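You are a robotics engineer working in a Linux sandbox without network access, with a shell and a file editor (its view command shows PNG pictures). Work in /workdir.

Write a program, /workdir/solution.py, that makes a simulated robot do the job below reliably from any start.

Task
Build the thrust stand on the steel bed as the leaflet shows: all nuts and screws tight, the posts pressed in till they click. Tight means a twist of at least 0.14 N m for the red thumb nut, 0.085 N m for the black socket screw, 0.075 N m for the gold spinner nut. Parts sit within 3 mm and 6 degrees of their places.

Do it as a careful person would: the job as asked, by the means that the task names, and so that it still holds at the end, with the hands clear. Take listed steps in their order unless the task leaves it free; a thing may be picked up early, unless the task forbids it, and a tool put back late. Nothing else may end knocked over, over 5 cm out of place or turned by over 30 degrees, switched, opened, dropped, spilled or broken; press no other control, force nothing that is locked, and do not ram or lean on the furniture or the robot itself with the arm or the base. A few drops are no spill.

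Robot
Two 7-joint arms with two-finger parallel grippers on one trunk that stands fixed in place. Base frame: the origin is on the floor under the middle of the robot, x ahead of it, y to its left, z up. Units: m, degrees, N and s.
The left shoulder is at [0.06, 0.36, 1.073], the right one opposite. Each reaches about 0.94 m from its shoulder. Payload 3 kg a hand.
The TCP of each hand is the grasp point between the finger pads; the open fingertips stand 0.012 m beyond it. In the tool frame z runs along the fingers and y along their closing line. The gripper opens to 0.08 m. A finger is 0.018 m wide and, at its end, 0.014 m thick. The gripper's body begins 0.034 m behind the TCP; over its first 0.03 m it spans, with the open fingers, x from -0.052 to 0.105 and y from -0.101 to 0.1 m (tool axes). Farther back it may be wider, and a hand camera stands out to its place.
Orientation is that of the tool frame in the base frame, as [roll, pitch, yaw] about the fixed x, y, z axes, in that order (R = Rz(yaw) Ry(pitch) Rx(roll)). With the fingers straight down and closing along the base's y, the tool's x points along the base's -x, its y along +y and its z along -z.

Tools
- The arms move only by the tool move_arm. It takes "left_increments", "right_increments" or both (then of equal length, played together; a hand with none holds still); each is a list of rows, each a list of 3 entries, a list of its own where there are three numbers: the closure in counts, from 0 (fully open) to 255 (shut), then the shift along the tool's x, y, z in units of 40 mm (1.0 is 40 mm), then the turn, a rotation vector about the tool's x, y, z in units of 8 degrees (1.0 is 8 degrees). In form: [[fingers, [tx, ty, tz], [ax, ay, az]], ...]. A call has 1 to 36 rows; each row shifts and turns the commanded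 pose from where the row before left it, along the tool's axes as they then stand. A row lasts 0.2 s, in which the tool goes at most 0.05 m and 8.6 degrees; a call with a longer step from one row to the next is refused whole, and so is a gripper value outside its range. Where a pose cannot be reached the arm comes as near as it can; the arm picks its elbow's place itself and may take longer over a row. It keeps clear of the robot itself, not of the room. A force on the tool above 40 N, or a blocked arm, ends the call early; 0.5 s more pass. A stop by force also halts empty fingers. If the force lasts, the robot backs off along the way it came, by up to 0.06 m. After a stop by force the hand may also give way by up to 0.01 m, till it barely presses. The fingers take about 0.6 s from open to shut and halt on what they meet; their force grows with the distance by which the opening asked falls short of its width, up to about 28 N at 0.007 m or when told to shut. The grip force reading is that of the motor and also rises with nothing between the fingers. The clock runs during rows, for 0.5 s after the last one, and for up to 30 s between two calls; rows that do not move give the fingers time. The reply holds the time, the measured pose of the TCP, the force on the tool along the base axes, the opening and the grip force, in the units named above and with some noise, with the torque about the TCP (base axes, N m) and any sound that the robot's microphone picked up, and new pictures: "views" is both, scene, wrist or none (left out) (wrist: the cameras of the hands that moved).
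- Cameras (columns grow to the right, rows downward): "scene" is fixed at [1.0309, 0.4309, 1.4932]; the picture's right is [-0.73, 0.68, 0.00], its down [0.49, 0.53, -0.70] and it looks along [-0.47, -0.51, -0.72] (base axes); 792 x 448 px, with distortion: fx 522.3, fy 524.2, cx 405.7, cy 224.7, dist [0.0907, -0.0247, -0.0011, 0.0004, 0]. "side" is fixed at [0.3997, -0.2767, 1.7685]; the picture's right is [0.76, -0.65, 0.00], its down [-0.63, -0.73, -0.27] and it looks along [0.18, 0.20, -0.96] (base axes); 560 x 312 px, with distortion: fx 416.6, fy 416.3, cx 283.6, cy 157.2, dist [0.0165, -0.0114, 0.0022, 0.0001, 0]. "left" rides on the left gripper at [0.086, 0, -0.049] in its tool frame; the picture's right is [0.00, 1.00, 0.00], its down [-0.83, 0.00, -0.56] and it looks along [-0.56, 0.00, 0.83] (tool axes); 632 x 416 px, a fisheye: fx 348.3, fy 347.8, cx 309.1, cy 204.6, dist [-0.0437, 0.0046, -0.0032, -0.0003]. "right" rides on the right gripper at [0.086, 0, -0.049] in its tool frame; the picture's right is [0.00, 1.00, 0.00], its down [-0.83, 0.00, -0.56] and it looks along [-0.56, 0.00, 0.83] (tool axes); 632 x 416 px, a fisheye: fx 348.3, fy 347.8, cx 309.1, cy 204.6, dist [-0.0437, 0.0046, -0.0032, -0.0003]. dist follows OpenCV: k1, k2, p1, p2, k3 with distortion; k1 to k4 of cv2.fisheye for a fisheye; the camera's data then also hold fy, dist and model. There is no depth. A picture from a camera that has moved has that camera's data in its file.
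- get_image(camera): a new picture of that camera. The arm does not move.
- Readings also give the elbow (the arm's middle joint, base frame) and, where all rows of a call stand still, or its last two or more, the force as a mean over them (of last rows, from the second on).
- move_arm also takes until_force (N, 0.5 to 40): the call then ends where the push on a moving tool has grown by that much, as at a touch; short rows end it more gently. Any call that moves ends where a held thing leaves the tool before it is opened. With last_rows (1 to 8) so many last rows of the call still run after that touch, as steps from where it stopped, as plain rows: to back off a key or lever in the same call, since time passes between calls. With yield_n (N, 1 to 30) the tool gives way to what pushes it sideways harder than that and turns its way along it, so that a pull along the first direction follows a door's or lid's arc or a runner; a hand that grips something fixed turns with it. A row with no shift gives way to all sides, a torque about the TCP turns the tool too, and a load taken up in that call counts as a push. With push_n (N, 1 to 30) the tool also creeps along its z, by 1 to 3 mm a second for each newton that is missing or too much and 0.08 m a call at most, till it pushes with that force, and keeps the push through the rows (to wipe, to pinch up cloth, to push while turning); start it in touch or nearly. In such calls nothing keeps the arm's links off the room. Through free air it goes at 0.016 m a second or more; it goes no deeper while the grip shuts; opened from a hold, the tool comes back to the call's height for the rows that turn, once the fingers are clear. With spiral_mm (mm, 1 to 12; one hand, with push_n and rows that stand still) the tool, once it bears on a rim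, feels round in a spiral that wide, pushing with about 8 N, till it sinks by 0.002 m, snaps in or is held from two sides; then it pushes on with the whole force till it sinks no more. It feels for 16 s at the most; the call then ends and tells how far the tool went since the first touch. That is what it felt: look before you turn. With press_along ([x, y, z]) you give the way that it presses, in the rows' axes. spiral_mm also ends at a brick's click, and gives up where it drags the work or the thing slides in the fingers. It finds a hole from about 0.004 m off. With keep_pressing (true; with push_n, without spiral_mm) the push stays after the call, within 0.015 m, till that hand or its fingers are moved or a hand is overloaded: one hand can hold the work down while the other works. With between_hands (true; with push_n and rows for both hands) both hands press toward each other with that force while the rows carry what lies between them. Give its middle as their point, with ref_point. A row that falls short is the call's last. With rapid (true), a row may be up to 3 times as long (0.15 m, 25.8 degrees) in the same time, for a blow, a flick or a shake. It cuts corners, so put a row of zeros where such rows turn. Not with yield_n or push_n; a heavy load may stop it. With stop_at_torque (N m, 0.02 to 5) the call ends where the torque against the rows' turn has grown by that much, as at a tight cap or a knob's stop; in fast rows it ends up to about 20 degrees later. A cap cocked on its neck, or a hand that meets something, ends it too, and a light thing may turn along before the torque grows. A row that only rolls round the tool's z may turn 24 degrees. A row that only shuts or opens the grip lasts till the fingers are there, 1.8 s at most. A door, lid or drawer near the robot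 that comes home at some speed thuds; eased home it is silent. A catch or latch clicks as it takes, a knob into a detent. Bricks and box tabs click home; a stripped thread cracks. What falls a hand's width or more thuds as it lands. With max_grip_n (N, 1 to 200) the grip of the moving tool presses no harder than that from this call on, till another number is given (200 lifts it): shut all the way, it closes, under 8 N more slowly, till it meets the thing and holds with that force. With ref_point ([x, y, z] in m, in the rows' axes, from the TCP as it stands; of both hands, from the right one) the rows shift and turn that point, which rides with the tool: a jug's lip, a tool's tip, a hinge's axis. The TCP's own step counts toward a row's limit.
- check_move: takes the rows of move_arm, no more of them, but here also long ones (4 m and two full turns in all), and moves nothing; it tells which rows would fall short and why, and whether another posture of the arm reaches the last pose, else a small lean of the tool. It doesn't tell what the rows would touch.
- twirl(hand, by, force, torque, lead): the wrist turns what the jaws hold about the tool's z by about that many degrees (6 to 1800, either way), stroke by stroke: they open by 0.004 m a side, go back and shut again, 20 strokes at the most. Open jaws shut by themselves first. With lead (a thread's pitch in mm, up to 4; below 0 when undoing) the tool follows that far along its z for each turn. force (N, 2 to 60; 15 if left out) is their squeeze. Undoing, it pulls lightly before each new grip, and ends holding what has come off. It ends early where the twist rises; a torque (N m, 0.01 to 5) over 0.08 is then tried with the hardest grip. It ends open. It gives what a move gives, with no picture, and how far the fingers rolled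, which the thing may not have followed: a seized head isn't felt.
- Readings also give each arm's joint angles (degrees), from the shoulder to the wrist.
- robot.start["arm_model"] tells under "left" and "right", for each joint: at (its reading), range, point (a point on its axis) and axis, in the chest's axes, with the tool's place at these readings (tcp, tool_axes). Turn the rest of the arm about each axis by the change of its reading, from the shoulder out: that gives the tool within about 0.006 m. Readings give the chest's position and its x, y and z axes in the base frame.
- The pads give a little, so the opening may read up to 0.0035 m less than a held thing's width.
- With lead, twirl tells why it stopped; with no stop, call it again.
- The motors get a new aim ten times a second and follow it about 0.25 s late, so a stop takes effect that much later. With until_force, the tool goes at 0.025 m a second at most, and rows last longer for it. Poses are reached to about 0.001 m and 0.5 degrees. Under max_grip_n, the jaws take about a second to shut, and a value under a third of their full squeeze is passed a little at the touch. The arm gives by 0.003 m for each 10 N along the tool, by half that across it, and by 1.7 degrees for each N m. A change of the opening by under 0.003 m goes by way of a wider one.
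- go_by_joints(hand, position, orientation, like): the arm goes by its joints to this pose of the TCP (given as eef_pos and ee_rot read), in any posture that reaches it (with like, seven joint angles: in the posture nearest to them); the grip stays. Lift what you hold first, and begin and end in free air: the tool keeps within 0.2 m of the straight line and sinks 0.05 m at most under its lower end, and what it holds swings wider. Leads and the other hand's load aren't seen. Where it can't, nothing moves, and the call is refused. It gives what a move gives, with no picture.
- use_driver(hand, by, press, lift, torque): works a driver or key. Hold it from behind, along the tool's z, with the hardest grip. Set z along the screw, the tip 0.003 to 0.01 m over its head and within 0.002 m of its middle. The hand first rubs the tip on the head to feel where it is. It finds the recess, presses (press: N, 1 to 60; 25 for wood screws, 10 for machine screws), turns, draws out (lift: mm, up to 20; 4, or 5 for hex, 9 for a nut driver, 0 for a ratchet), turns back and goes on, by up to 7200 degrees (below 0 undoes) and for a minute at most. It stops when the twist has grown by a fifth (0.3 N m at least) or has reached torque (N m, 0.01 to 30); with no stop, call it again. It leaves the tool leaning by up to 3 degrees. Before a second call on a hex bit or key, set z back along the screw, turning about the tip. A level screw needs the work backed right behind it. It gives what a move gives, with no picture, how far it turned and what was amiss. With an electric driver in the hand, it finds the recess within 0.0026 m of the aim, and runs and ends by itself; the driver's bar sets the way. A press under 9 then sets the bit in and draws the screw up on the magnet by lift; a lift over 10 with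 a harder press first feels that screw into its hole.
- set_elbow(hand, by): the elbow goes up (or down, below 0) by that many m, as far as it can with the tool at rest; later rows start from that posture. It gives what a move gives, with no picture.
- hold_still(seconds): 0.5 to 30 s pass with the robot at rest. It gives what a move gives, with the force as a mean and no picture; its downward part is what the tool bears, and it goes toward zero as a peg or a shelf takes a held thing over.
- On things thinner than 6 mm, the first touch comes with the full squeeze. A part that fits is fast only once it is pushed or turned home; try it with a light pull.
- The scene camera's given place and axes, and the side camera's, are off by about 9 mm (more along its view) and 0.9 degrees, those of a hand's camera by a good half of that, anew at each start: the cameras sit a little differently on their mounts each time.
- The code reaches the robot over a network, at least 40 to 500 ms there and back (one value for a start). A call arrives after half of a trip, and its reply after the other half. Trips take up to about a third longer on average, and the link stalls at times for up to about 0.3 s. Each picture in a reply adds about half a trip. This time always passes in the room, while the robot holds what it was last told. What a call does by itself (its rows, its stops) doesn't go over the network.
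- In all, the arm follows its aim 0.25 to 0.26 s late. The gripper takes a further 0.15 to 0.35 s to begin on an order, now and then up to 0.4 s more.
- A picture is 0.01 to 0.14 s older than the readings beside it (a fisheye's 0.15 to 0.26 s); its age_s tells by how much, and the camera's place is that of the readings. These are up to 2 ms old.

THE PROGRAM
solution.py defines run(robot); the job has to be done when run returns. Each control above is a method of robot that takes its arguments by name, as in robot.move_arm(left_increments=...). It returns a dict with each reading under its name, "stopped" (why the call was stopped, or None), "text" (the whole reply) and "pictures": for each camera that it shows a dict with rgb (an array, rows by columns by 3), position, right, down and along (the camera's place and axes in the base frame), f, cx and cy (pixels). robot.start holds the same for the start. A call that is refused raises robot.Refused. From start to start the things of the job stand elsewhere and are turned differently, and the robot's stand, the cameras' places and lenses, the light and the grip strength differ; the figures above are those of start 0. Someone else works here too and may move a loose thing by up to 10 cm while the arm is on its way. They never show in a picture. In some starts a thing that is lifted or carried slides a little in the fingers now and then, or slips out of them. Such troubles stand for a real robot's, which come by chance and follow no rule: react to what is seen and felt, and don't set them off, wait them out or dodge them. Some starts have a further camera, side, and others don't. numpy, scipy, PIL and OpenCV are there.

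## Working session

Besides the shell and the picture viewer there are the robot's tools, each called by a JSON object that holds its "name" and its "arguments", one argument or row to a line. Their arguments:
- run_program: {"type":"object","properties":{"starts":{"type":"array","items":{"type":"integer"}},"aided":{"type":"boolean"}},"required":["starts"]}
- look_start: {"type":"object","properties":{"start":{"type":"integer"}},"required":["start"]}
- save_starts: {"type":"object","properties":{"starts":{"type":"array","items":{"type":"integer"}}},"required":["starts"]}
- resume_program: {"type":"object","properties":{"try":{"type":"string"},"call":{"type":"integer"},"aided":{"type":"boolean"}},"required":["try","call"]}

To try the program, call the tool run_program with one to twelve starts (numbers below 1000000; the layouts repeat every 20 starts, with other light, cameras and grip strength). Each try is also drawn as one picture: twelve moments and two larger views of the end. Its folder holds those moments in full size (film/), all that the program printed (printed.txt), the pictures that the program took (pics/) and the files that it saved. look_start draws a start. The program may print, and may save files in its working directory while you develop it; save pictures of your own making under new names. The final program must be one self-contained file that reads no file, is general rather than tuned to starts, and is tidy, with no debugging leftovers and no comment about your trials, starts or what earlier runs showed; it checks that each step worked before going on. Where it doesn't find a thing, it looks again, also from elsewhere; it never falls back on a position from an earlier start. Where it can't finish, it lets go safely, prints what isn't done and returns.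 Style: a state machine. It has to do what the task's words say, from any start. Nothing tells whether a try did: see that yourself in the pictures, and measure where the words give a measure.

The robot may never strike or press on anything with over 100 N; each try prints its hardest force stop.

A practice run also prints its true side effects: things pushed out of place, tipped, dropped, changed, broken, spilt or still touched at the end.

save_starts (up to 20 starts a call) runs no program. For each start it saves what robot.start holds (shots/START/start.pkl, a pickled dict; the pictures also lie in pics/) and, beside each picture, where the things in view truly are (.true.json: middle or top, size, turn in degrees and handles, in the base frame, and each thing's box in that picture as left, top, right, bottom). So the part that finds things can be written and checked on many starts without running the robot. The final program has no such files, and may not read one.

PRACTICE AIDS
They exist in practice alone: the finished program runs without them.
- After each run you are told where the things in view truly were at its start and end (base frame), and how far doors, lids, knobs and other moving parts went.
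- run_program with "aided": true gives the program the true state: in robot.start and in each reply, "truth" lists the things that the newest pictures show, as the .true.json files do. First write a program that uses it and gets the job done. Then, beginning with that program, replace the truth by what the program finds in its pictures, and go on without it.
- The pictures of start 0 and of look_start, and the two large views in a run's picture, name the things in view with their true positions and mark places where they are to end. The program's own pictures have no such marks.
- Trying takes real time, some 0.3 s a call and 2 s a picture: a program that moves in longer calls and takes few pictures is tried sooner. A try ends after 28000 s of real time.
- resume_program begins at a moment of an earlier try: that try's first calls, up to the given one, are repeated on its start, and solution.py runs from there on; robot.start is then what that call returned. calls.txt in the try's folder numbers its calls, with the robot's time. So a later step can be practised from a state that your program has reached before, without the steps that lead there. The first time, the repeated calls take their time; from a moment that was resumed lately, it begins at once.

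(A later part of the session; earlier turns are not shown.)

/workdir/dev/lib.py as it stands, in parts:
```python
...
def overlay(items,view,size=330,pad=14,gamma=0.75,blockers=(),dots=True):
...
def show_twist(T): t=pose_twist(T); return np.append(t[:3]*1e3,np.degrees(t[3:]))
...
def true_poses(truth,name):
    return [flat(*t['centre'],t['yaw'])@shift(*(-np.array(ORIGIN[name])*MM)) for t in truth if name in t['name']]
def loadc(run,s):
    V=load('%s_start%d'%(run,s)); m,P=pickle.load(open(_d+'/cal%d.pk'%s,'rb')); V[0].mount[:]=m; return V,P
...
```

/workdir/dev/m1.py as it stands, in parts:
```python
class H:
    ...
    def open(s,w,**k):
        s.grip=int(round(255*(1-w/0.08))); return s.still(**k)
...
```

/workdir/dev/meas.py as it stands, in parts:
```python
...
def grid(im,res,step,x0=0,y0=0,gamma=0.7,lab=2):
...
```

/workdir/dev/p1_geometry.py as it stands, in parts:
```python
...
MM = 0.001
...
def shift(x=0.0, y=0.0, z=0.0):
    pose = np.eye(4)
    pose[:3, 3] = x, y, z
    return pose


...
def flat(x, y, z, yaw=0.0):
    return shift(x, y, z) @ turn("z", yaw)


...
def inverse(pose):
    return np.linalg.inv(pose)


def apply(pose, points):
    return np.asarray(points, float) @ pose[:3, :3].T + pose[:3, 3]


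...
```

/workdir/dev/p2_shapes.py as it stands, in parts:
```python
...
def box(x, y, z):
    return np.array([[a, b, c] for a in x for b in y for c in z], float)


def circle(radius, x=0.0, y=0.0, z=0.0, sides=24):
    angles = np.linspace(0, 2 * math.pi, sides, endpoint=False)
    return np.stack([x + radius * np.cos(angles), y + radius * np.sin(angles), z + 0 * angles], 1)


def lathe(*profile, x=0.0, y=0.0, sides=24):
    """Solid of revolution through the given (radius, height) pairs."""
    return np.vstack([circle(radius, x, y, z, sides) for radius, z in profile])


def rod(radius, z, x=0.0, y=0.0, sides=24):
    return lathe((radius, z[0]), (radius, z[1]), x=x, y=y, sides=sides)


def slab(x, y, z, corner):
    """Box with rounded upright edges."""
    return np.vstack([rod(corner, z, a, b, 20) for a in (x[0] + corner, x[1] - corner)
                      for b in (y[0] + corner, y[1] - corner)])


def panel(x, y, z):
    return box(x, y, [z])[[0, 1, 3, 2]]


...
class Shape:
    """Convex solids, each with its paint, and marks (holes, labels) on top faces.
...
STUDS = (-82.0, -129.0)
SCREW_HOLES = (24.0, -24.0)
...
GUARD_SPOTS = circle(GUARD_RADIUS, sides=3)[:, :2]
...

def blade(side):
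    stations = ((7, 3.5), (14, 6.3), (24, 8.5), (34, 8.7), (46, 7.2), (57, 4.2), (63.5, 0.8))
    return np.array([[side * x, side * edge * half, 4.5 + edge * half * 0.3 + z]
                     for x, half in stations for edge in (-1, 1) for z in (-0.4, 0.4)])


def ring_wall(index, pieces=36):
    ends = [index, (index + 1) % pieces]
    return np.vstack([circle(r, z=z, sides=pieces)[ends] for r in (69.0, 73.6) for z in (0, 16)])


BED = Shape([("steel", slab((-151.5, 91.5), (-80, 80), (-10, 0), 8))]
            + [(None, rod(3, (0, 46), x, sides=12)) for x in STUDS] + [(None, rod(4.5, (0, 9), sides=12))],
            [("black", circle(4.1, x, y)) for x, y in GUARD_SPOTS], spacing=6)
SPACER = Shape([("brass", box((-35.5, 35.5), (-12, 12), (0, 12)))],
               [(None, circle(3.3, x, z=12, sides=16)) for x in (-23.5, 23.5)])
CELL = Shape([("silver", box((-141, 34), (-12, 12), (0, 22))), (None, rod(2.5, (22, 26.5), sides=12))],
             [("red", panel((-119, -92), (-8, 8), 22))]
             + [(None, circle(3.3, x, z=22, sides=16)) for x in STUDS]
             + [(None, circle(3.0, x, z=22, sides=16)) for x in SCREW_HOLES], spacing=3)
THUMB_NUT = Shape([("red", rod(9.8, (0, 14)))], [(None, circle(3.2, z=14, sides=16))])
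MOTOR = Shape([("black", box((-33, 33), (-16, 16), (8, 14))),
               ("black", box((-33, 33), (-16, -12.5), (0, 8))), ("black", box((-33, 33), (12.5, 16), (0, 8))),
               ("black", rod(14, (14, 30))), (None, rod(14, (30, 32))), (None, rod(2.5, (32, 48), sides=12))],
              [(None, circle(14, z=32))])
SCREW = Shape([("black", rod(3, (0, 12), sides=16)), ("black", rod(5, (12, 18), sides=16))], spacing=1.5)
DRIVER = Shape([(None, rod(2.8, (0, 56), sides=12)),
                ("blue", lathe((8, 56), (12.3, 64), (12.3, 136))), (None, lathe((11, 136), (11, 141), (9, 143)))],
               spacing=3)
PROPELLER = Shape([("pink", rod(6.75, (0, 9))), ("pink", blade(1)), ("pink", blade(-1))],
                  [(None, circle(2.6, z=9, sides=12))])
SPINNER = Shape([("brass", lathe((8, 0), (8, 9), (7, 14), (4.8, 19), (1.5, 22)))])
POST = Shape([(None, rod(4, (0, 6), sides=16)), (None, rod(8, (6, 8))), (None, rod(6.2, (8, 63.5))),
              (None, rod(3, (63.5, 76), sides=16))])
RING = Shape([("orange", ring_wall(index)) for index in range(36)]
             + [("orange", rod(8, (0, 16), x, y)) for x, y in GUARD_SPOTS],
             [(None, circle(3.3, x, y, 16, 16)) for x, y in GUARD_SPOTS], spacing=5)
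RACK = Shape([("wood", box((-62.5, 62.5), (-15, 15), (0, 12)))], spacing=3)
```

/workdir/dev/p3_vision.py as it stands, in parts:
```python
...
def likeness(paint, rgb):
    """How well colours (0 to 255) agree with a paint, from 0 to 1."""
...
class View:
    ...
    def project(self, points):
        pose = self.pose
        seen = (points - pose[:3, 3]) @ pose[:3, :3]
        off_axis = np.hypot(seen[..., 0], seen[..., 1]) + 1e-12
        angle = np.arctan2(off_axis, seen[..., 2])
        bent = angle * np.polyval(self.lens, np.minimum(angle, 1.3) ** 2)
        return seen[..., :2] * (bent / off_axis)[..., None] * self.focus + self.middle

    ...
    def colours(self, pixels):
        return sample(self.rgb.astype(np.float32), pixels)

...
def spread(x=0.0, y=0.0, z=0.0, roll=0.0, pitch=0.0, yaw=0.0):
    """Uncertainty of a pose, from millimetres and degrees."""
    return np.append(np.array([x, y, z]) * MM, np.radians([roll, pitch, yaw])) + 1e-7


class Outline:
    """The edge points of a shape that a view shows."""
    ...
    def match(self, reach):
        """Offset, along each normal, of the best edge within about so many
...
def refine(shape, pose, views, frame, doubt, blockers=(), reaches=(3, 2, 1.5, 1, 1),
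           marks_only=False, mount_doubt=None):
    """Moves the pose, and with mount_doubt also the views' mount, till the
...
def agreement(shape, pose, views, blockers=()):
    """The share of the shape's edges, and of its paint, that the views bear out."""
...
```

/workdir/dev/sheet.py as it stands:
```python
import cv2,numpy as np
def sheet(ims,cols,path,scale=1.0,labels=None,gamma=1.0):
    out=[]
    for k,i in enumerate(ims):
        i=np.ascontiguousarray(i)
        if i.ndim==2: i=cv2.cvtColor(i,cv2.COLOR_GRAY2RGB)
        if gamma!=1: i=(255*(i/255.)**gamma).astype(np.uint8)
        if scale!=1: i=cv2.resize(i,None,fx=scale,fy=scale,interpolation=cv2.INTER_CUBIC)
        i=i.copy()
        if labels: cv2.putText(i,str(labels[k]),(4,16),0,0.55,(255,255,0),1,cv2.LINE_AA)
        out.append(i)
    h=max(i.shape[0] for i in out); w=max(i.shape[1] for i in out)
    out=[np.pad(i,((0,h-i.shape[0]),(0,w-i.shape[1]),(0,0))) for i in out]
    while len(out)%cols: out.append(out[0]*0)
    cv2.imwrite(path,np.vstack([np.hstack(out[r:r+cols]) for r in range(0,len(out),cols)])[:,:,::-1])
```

View /workdir/v/a.png

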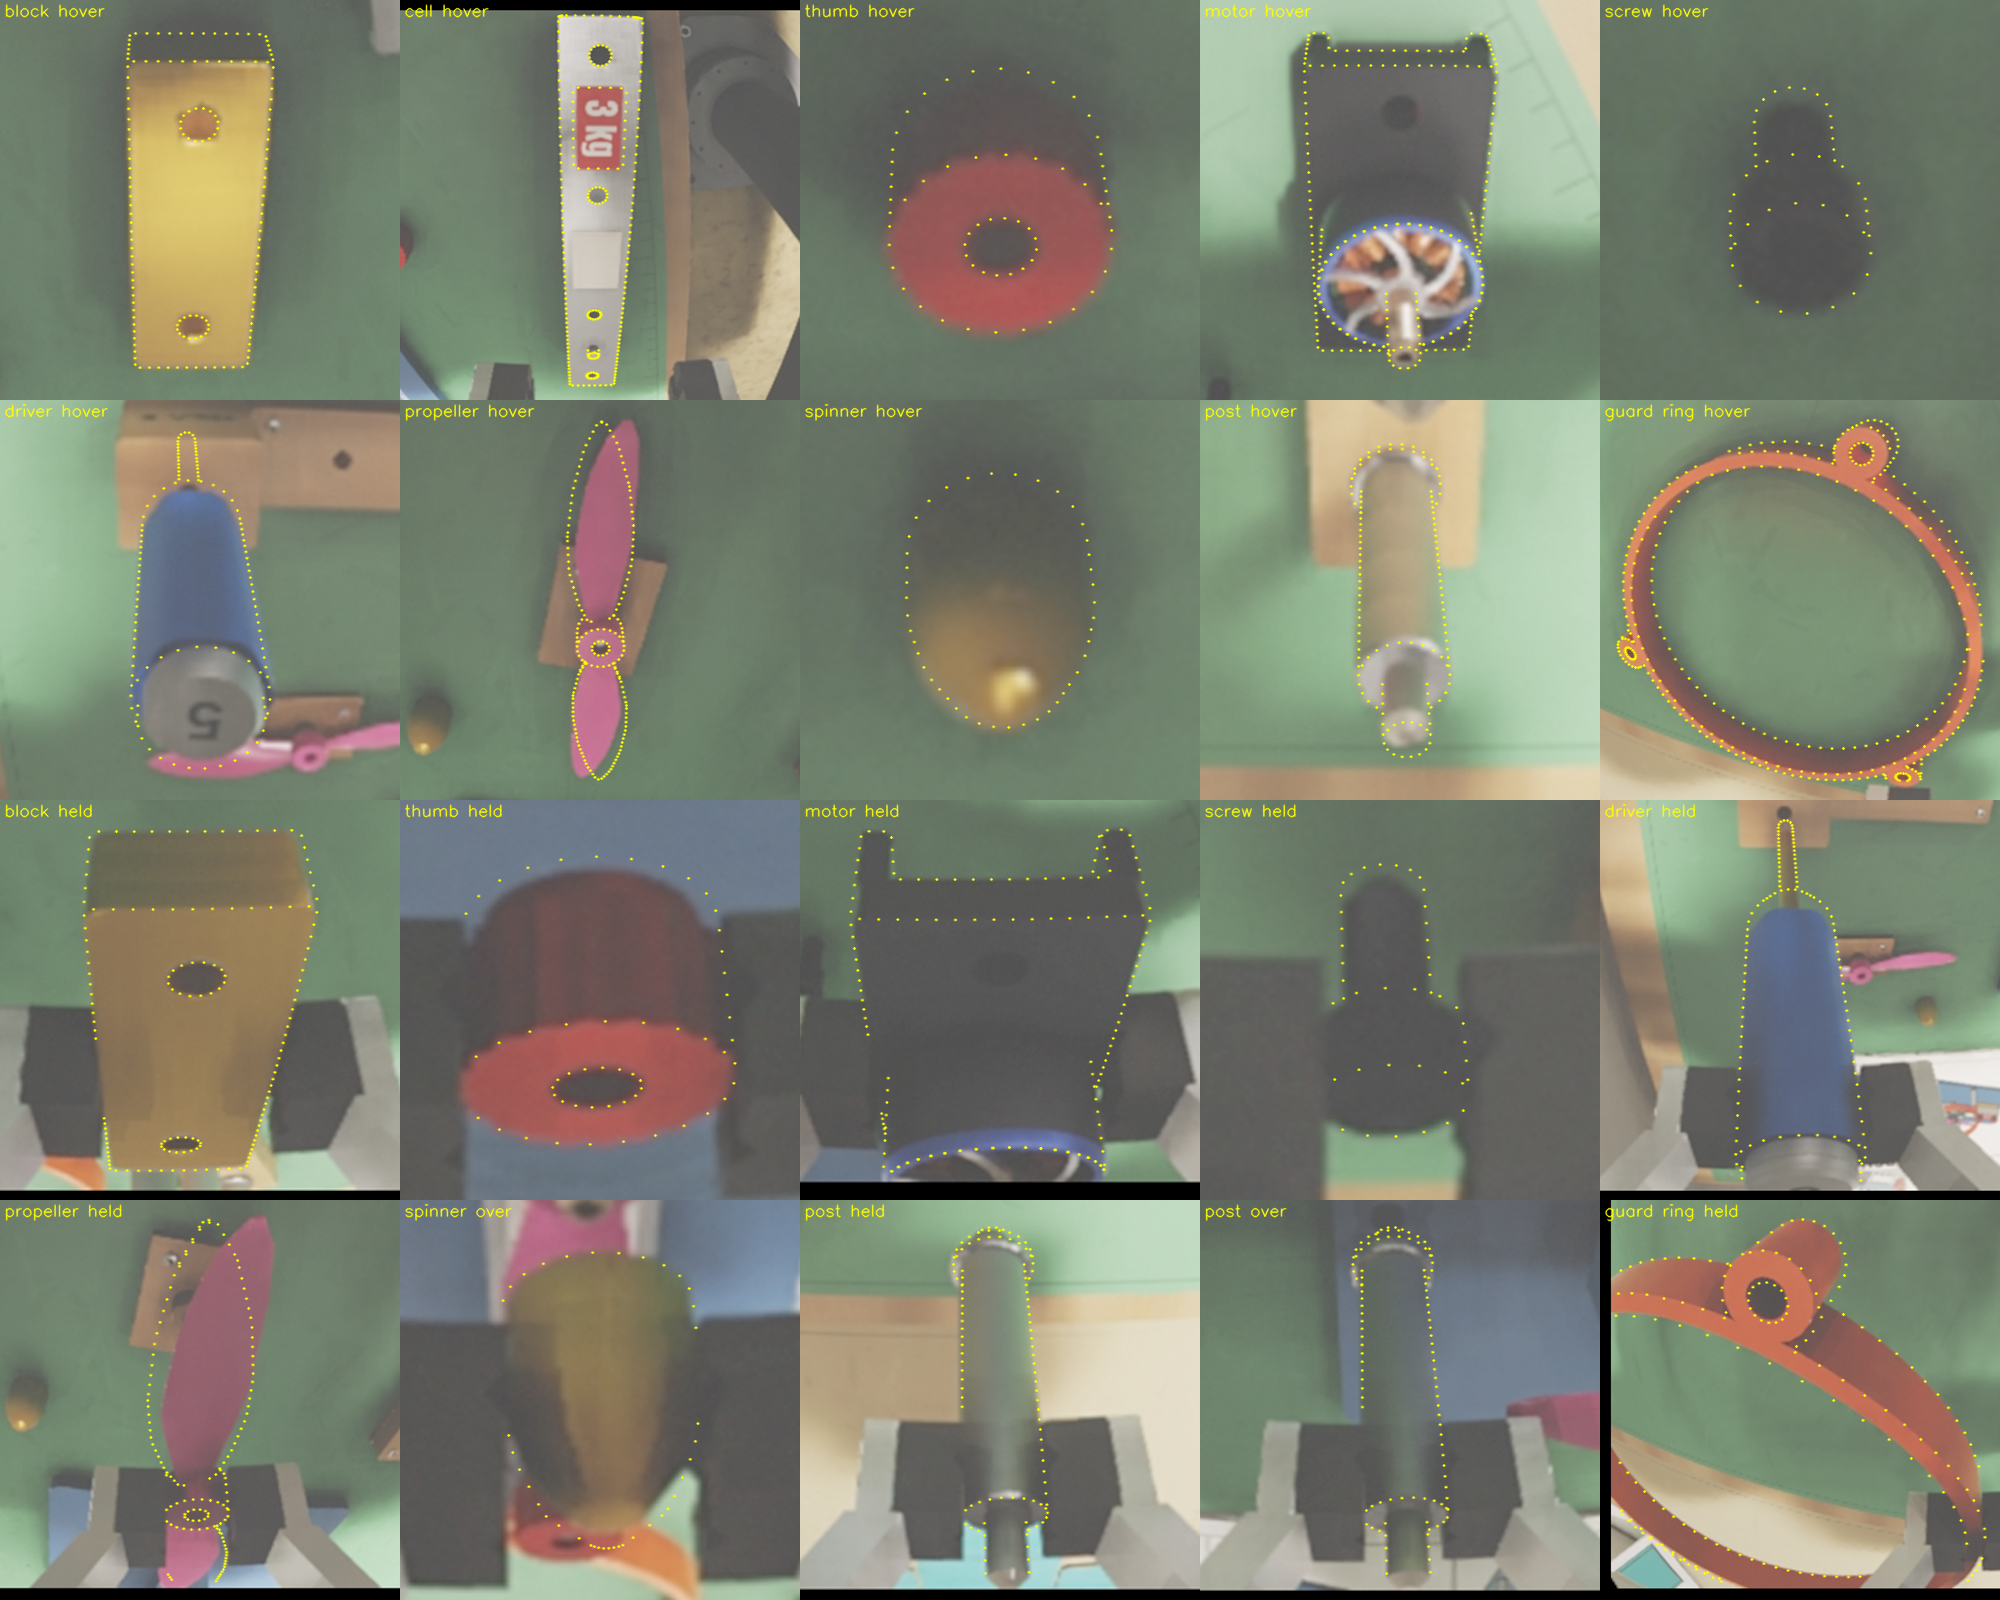

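```bash
cd /workdir/dev; cat > t4.py <<'EOF'
from lib import *
import sys
D=[loadc('011',s)[0] for s in (11,31,51,71,91,111)]
def data(name,whats):
    out=[]
    for V in D:
        for what in whats:
          for v in [v for v in V if v.tag==name+' '+what][:2]:
            Ts=[(T,t) for T,t in zip(true_poses(v.truth,name),[t for t in v.truth if name in t['name']])]
            if not Ts: continue
            T,t=min(Ts,key=lambda a:np.linalg.norm((a[0][:2,3]-v.tool[:2,3])))
            if t['tilt']>(2 if name=='driver' else 1) or np.linalg.norm(T[:2,3]-v.tool[:2,3])>0.09: continue
            out.append((v,T,what))
    return out
def value(S,dat,tilt):
    tot=0
    for v,T,what in dat:
        P=refine(S,T,[v],T@shift(z=S.height/2),spread(.3,.5,.3,tilt,tilt,1),reaches=(2.5,1.5,1))
        l=Outline(S,P,v); o,c=l.match(2.0); w=l.weights*c
        tot+=(w@np.exp(-0.5*(o/1.0)**2))/max(w.sum(),1e-6)
    return tot/len(dat)
def tune(name,make,x,whats,tilt=0.3):
    dat=data(name,whats); x=np.array(x,float); best=value(make(*x),dat,tilt); b0=best
    for step in (1,0.5,0.5,0.25):
        for i in range(len(x)):
            for d in (step,-step):
                y=x.copy(); y[i]+=d
                try: val=value(make(*y),dat,tilt)
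                except Exception: continue
                if val>best+0.001: best,x=val,y; break
    print(name,len(dat),round(b0,3),round(best,3),x,flush=True)
J={
'thumb':(lambda a,b,c,d,e:Shape([("red",rod(a,(0,b))),("red",rod(c,(b,e)))],[(None,circle(d,z=e,sides=16))]),(8.5,4,9.8,3.2,14),('hover','held','over')),
'screw':(lambda a,b,c,d,e,f:Shape([("black",lathe((a,0),(c,b),(c,e),sides=16)),("black",lathe((d,e),(d,17.4),(f,18),sides=16))],spacing=1.5),(1.8,1.5,2.8,5,12,4.5),('hover','held')),
'spinner':(lambda a,b,c,d,e,f:Shape([("brass",lathe((a,0),(b,3),(c,8),(d,13),(e,18),(f,22)))]),(7.7,7.9,7.6,6.3,4,1),('hover','held','over')),
'post':(lambda a,b,c,d,e,f,g,h,i:Shape([(None,lathe((2.5,0),(4,2),(4,a),sides=16)),(None,rod(b,(a,c))),(None,lathe((d,c),(d,e-.5),(d-.5,e))),(None,lathe((f,e),(f,g),(h,i),sides=16))]),(7.5,8,9,6.2,63.5,3,73,2,75.5),('hover','held','over')),
'driver':(lambda a,b,c,d,e,f,g,h,i:Shape([(None,rod(a,(0,b),sides=12)),("blue",lathe((c,b),(d,e),(f,g))),(None,lathe((h,g),(h,141),(i,143)))],spacing=3),(2.8,60,9,11.5,66,11.8,136,11,9.5),('hover','held','over')),
'guard ring':(lambda a,b,c,d:Shape([("orange",np.vstack([circle(r,z=z,sides=36)[[k,(k+1)%36]] for r in (a,b) for z in (0,16)])) for k in range(36)]+[("orange",rod(c,(0,16),x,y)) for x,y in GUARD_SPOTS],[(None,circle(d,x,y,16,16)) for x,y in GUARD_SPOTS],spacing=5),(70,73.9,7.8,3.5),('hover','held')),
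'motor':(lambda a,b,c,d,e,f,g,h:Shape([("black",box((-a,a),(-b,b),(c,d))),("black",box((-a,a),(-b,-e),(0,c))),("black",box((-a,a),(e,b),(0,c))),("black",rod(f,(d,g))),(None,rod(h,(g,48),sides=12))]),(33,16,8,14,12.5,14,32,2.5),('hover','held')),
}
for n in sys.argv[1:]: tune(n,*J[n],tilt=1.5 if n=='driver' else 0.4)
EOF
(OMP_NUM_THREADS=1 python3 t4.py thumb screw spinner post & OMP_NUM_THREADS=1 python3 t4.py driver motor 'guard ring'; wait)
cat > t5.py <<'EOF'
from lib import *
acc=[]
for s in (11,71,91,111):
    V,B=loadc('011',s); v=[v for v in V if v.tag=='propeller hover'][0]; T=true_poses(v.truth,'propeller')[0]
    xs=np.arange(-66,66.1,.25); ys=np.arange(-14,14.1,.25)
    G=np.stack(np.broadcast_arrays(xs[:,None],ys[None],4.5),-1)*MM
    acc.append(likeness('pink',v.colours(v.project(apply(T,G)))))
A=np.mean(acc,0)>0.5
for x in (9,12,16,22,28,35,42,50,56,60,62,63):
    o=[]
    for sg in (1,-1):
        r=ys[A[np.argmin(abs(xs-sg*x))]]*sg
        o.append((r.min(),r.max()) if len(r) else None)
    print(x,*[tuple(map(float,k)) if k else None for k in o])
EOF
python3 t5.py
```

```text
thumb 32 0.809 0.852 [ 8.5   3.25  9.8   3.2  14.  ]
driver 24 0.534 0.833 [  2.8   61.75   8.    12.5   67.5   12.8  135.    12.5    8.  ]
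screw 22 0.809 0.847 [ 2.05  1.25  3.05  5.   12.    4.25]
spinner 15 0.535 0.78 [7.95 7.9  7.85 7.3  4.5  0.  ]
motor 12 0.76 0.773 [33.   16.    8.   14.   12.75 14.   32.    2.5 ]
guard ring 12 0.579 0.709 [69.   76.15  9.55  3.5 ]
post 36 0.696 0.837 [ 9.5   8.   10.    6.45 63.5   3.   73.5   1.   75.5 ]
9 (-4.0, 4.5) (-4.75, 5.0)
12 (-4.5, 5.0) (-5.25, 5.0)
16 (-5.5, 5.5) (-6.25, 5.75)
22 (-6.25, 6.5) (-7.25, 6.5)
28 (-8.0, 6.75) (-8.0, 7.0)
35 (-8.25, 6.25) (-8.25, 6.5)
42 (-8.5, 4.75) (-8.75, 5.0)
50 (-9.0, 3.0) (-9.0, 2.75)
56 (-8.75, 0.75) (-8.5, -0.0)
60 (-8.5, -1.5) (-7.5, -2.5)
62 (-7.75, -3.25) (-6.5, -4.5)
63 (-7.5, -4.0) None
```

```bash
cd /workdir/dev; cat > t6.py <<'EOF'
from lib import *
from meas import grid
def plane(v,T,w,h,res,z=0):
    xs=(np.arange(int(w/res))-int(w/res)/2+.5)*res; ys=-(np.arange(int(h/res))-int(h/res)/2+.5)*res
    G=np.stack(np.broadcast_arrays(xs[None],ys[:,None],z),-1)
    return grid(v.colours(v.project(apply(T,G))).astype(np.uint8),res,0.01)
V,B=loadc('011',91); W,_=loadc('011',111)
g=lambda V,t,k=0:[v for v in V if v.tag==t][k]
ims=[plane(g(V,'guard ring held'),flat(0.44,0.09,0.752,-90),0.17,0.11,0.0003),
 plane(g(V,'screw held'),flat(0.458,-0.39,0.752,-90),0.17,0.11,0.0003),
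 plane(g(V,'driver placed'),flat(0.458,-0.39,0.78,-90),0.17,0.11,0.0003),
 plane(g(V,'post over'),flat(0.578,-0.377,0.75,-90),0.17,0.11,0.0003)]
ims+=[cv2.resize(g(V,t).rgb,(566,372)) for t in('driver placed','motor held')]
sheet(ims,3,'../v/a.png')
EOF
python3 t6.py
```

```text
(no output)
```

View /workdir/v/a.png

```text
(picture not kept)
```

```bash
cd /workdir/dev; python3 - <<'EOF'
s=open('p2_shapes.py').read()
i=s.index('def blade(side):')
s=s[:i]+'''def blade(side):
    stations = ((6, -3.5, 4), (16, -5.7, 5.5), (28, -7.8, 6.8), (35, -8.3, 6.3), (42, -8.6, 4.8),
                (50, -8.9, 2.8), (56, -8.6, 0.4), (61, -7.6, -2.8), (63.3, -6.5, -4.8))
    return np.array([[side * x, side * y, z] for x, *edges in stations for y in edges for z in (4, 5)])


def ring_wall(index, pieces=36):
    ends = [index, (index + 1) % pieces]
    return np.vstack([circle(r, z=z, sides=pieces)[ends] for r in (69.2, 73.6) for z in (0, 16)])


BED = Shape([("steel", slab((-151.5, 91.5), (-80, 80), (-10, 0), 8))]
            + [(None, rod(3, (0, 46), x, sides=12)) for x in STUDS] + [(None, rod(4.5, (0, 9), sides=12))],
            [("black", circle(4.1, x, y)) for x, y in GUARD_SPOTS], spacing=6)
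SPACER = Shape([("brass", box((-35.5, 35.5), (-12, 12), (0, 12)))],
               [(None, circle(3.3, x, z=12, sides=16)) for x in (-23.5, 23.5)])
CELL = Shape([("silver", box((-141, 34), (-12, 12), (0, 22))), (None, rod(2.5, (22, 26.5), sides=12))],
             [("red", panel((-119, -92), (-8, 8), 22))]
             + [(None, circle(3.3, x, z=22, sides=16)) for x in STUDS]
             + [(None, circle(3.0, x, z=22, sides=16)) for x in SCREW_HOLES], spacing=3)
THUMB_NUT = Shape([("red", lathe((8.3, 0), (9.8, 3.5), (9.8, 14)))], [(None, circle(3.2, z=14, sides=16))])
MOTOR = Shape([("black", box((-33, 33), (-16, 16), (8, 14))),
               ("black", box((-33, 33), (-16, -12.7), (0, 8))), ("black", box((-33, 33), (12.7, 16), (0, 8))),
               ("black", rod(14, (14, 30))), (None, rod(14, (30, 32))), (None, rod(2.5, (32, 48), sides=12))],
              [(None, circle(14, z=32))])
SCREW = Shape([("black", lathe((2, 0), (3, 1.3), (3, 12), sides=16)),
               ("black", lathe((5, 12), (5, 17.4), (4.3, 18), sides=16))], spacing=1.5)
DRIVER = Shape([(None, rod(2.8, (0, 62), sides=12)), ("blue", lathe((8, 62), (12.5, 67.5), (12.7, 135))),
                (None, lathe((12.5, 135), (12.5, 140.5), (9, 143)))], spacing=3)
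PROPELLER = Shape([("pink", rod(6.75, (0, 9))), ("pink", blade(1)), ("pink", blade(-1))],
                  [(None, circle(2.6, z=9, sides=12))])
SPINNER = Shape([("brass", lathe((7.95, 0), (7.9, 8), (7.2, 13), (4.5, 18), (0.8, 22)))])
POST = Shape([(None, lathe((2.5, 0), (4, 2), (4, 8), sides=16)), (None, rod(8, (8, 10))),
              (None, lathe((6.45, 10), (6.45, 63), (6, 63.5))),
              (None, lathe((3, 63.5), (3, 73.5), (1.2, 75.5), sides=16))])
RING = Shape([("orange", ring_wall(index)) for index in range(36)]
             + [("orange", rod(8, (0, 16), x, y)) for x, y in GUARD_SPOTS],
             [(None, circle(3.4, x, y, 16, 16)) for x, y in GUARD_SPOTS], spacing=5)
RACK = Shape([("wood", box((-62.5, 62.5), (-15, 15), (0, 14)))], spacing=3)
DRIVER_STAND = Shape([("wood", box((-20, 20), (-17, 17), (0, 40))), ("wood", box((-110, -20), (-17, 17), (0, 12)))],
                     [(None, circle(3.2, x, z=12, sides=12)) for x in (-89, -47)], spacing=3)
PROPELLER_STAND = Shape([("wood", box((-21, 21), (-15, 15), (0, 6))), (None, rod(4, (6, 13), sides=12)),
                         (None, rod(2, (13, 26), sides=12))], spacing=3)
LEAFLET = Shape([("white", np.array([[x + back, y, z] for x, z in ((0, 0), (186, 265))
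                                     for back in (0, 4) for y in (-210, 210)], float))], spacing=12)
'''
open('p2_shapes.py','w').write(s)
EOF
cat > t7.py <<'EOF'
from lib import *
V,B=loadc('010',1); ims=[]
tr=[t for v in V for t in v.truth]
def tp(n): return true_poses(tr,n)[0]
lf=[t for t in tr if t['name']=='leaflet'][0]
T=flat(lf['centre'][0],lf['centre'][1],0.7395,lf['yaw']+90)@shift(-0.0965)
items=[(LEAFLET,T,10),(RACK,flat(0.54,0.09,0.7395,-90),2),(DRIVER_STAND,flat(0.558,-0.427,0.7395,-90),2),(PROPELLER_STAND,flat(0.678,-0.377,0.7395,-90),2),(RING,tp('guard ring'),2)]
for S,T,d in items:
    P=refine(S,T,V,T,spread(d,d,2,0,d/5,2),reaches=(6,4,3,2,1.5,1)); print(show_twist(inverse(T)@P),np.round(agreement(S,P,V),2))
    ims.append(overlay([(S,P)],V[0 if S is LEAFLET else 4 if S in(RACK,RING) else 5],size=400))
for s in (91,111):
  V,B=loadc('011',s)
  for tag in ('guard ring hover','guard ring held','guard ring over')[:3 if s==91 else 2]:
    v=[v for v in V if v.tag==tag][0]; T=true_poses(v.truth,'guard ring')[0]
    P=refine(RING,T,[v],T,spread(2,2,.5,1,1,2),reaches=(6,4,3,2,1.5,1)); print(show_twist(inverse(T)@P),np.round(agreement(RING,P,[v]),2))
    ims.append(overlay([(RING,P)],v,size=400))
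sheet(ims,5,'../v/a.png')
EOF
python3 t7.py
```

```text
[-0.47 -0.6   5.64  0.   -4.62  0.32] [0.89 0.85]
[-0.21 -0.21  0.5   0.   -0.01 -0.14] [0.72 0.62]
[-2.27 -0.59  1.74 -0.    0.09 -0.01] [0.65 0.91]
[ 0.2  -0.47 -0.57  0.    0.02  0.28] [0.54 0.55]
[ 0.35 -0.   -0.18 -0.    0.12 -0.07] [0.81 0.84]
[ 0.41 -0.42 -0.62 -0.22 -0.07  0.05] [0.81 0.6 ]
[ 0.52  0.55 -0.92 -0.03 -0.04 -0.12] [0.67 0.87]
[ 0.82  1.13 -0.8  -0.19 -0.22  0.06] [0.65 0.87]
[ 0.5  -0.35 -0.64 -0.02  0.07  0.1 ] [0.79 0.69]
[ 0.5   0.55 -1.05  0.18  0.08  0.29] [0.65 0.91]
```

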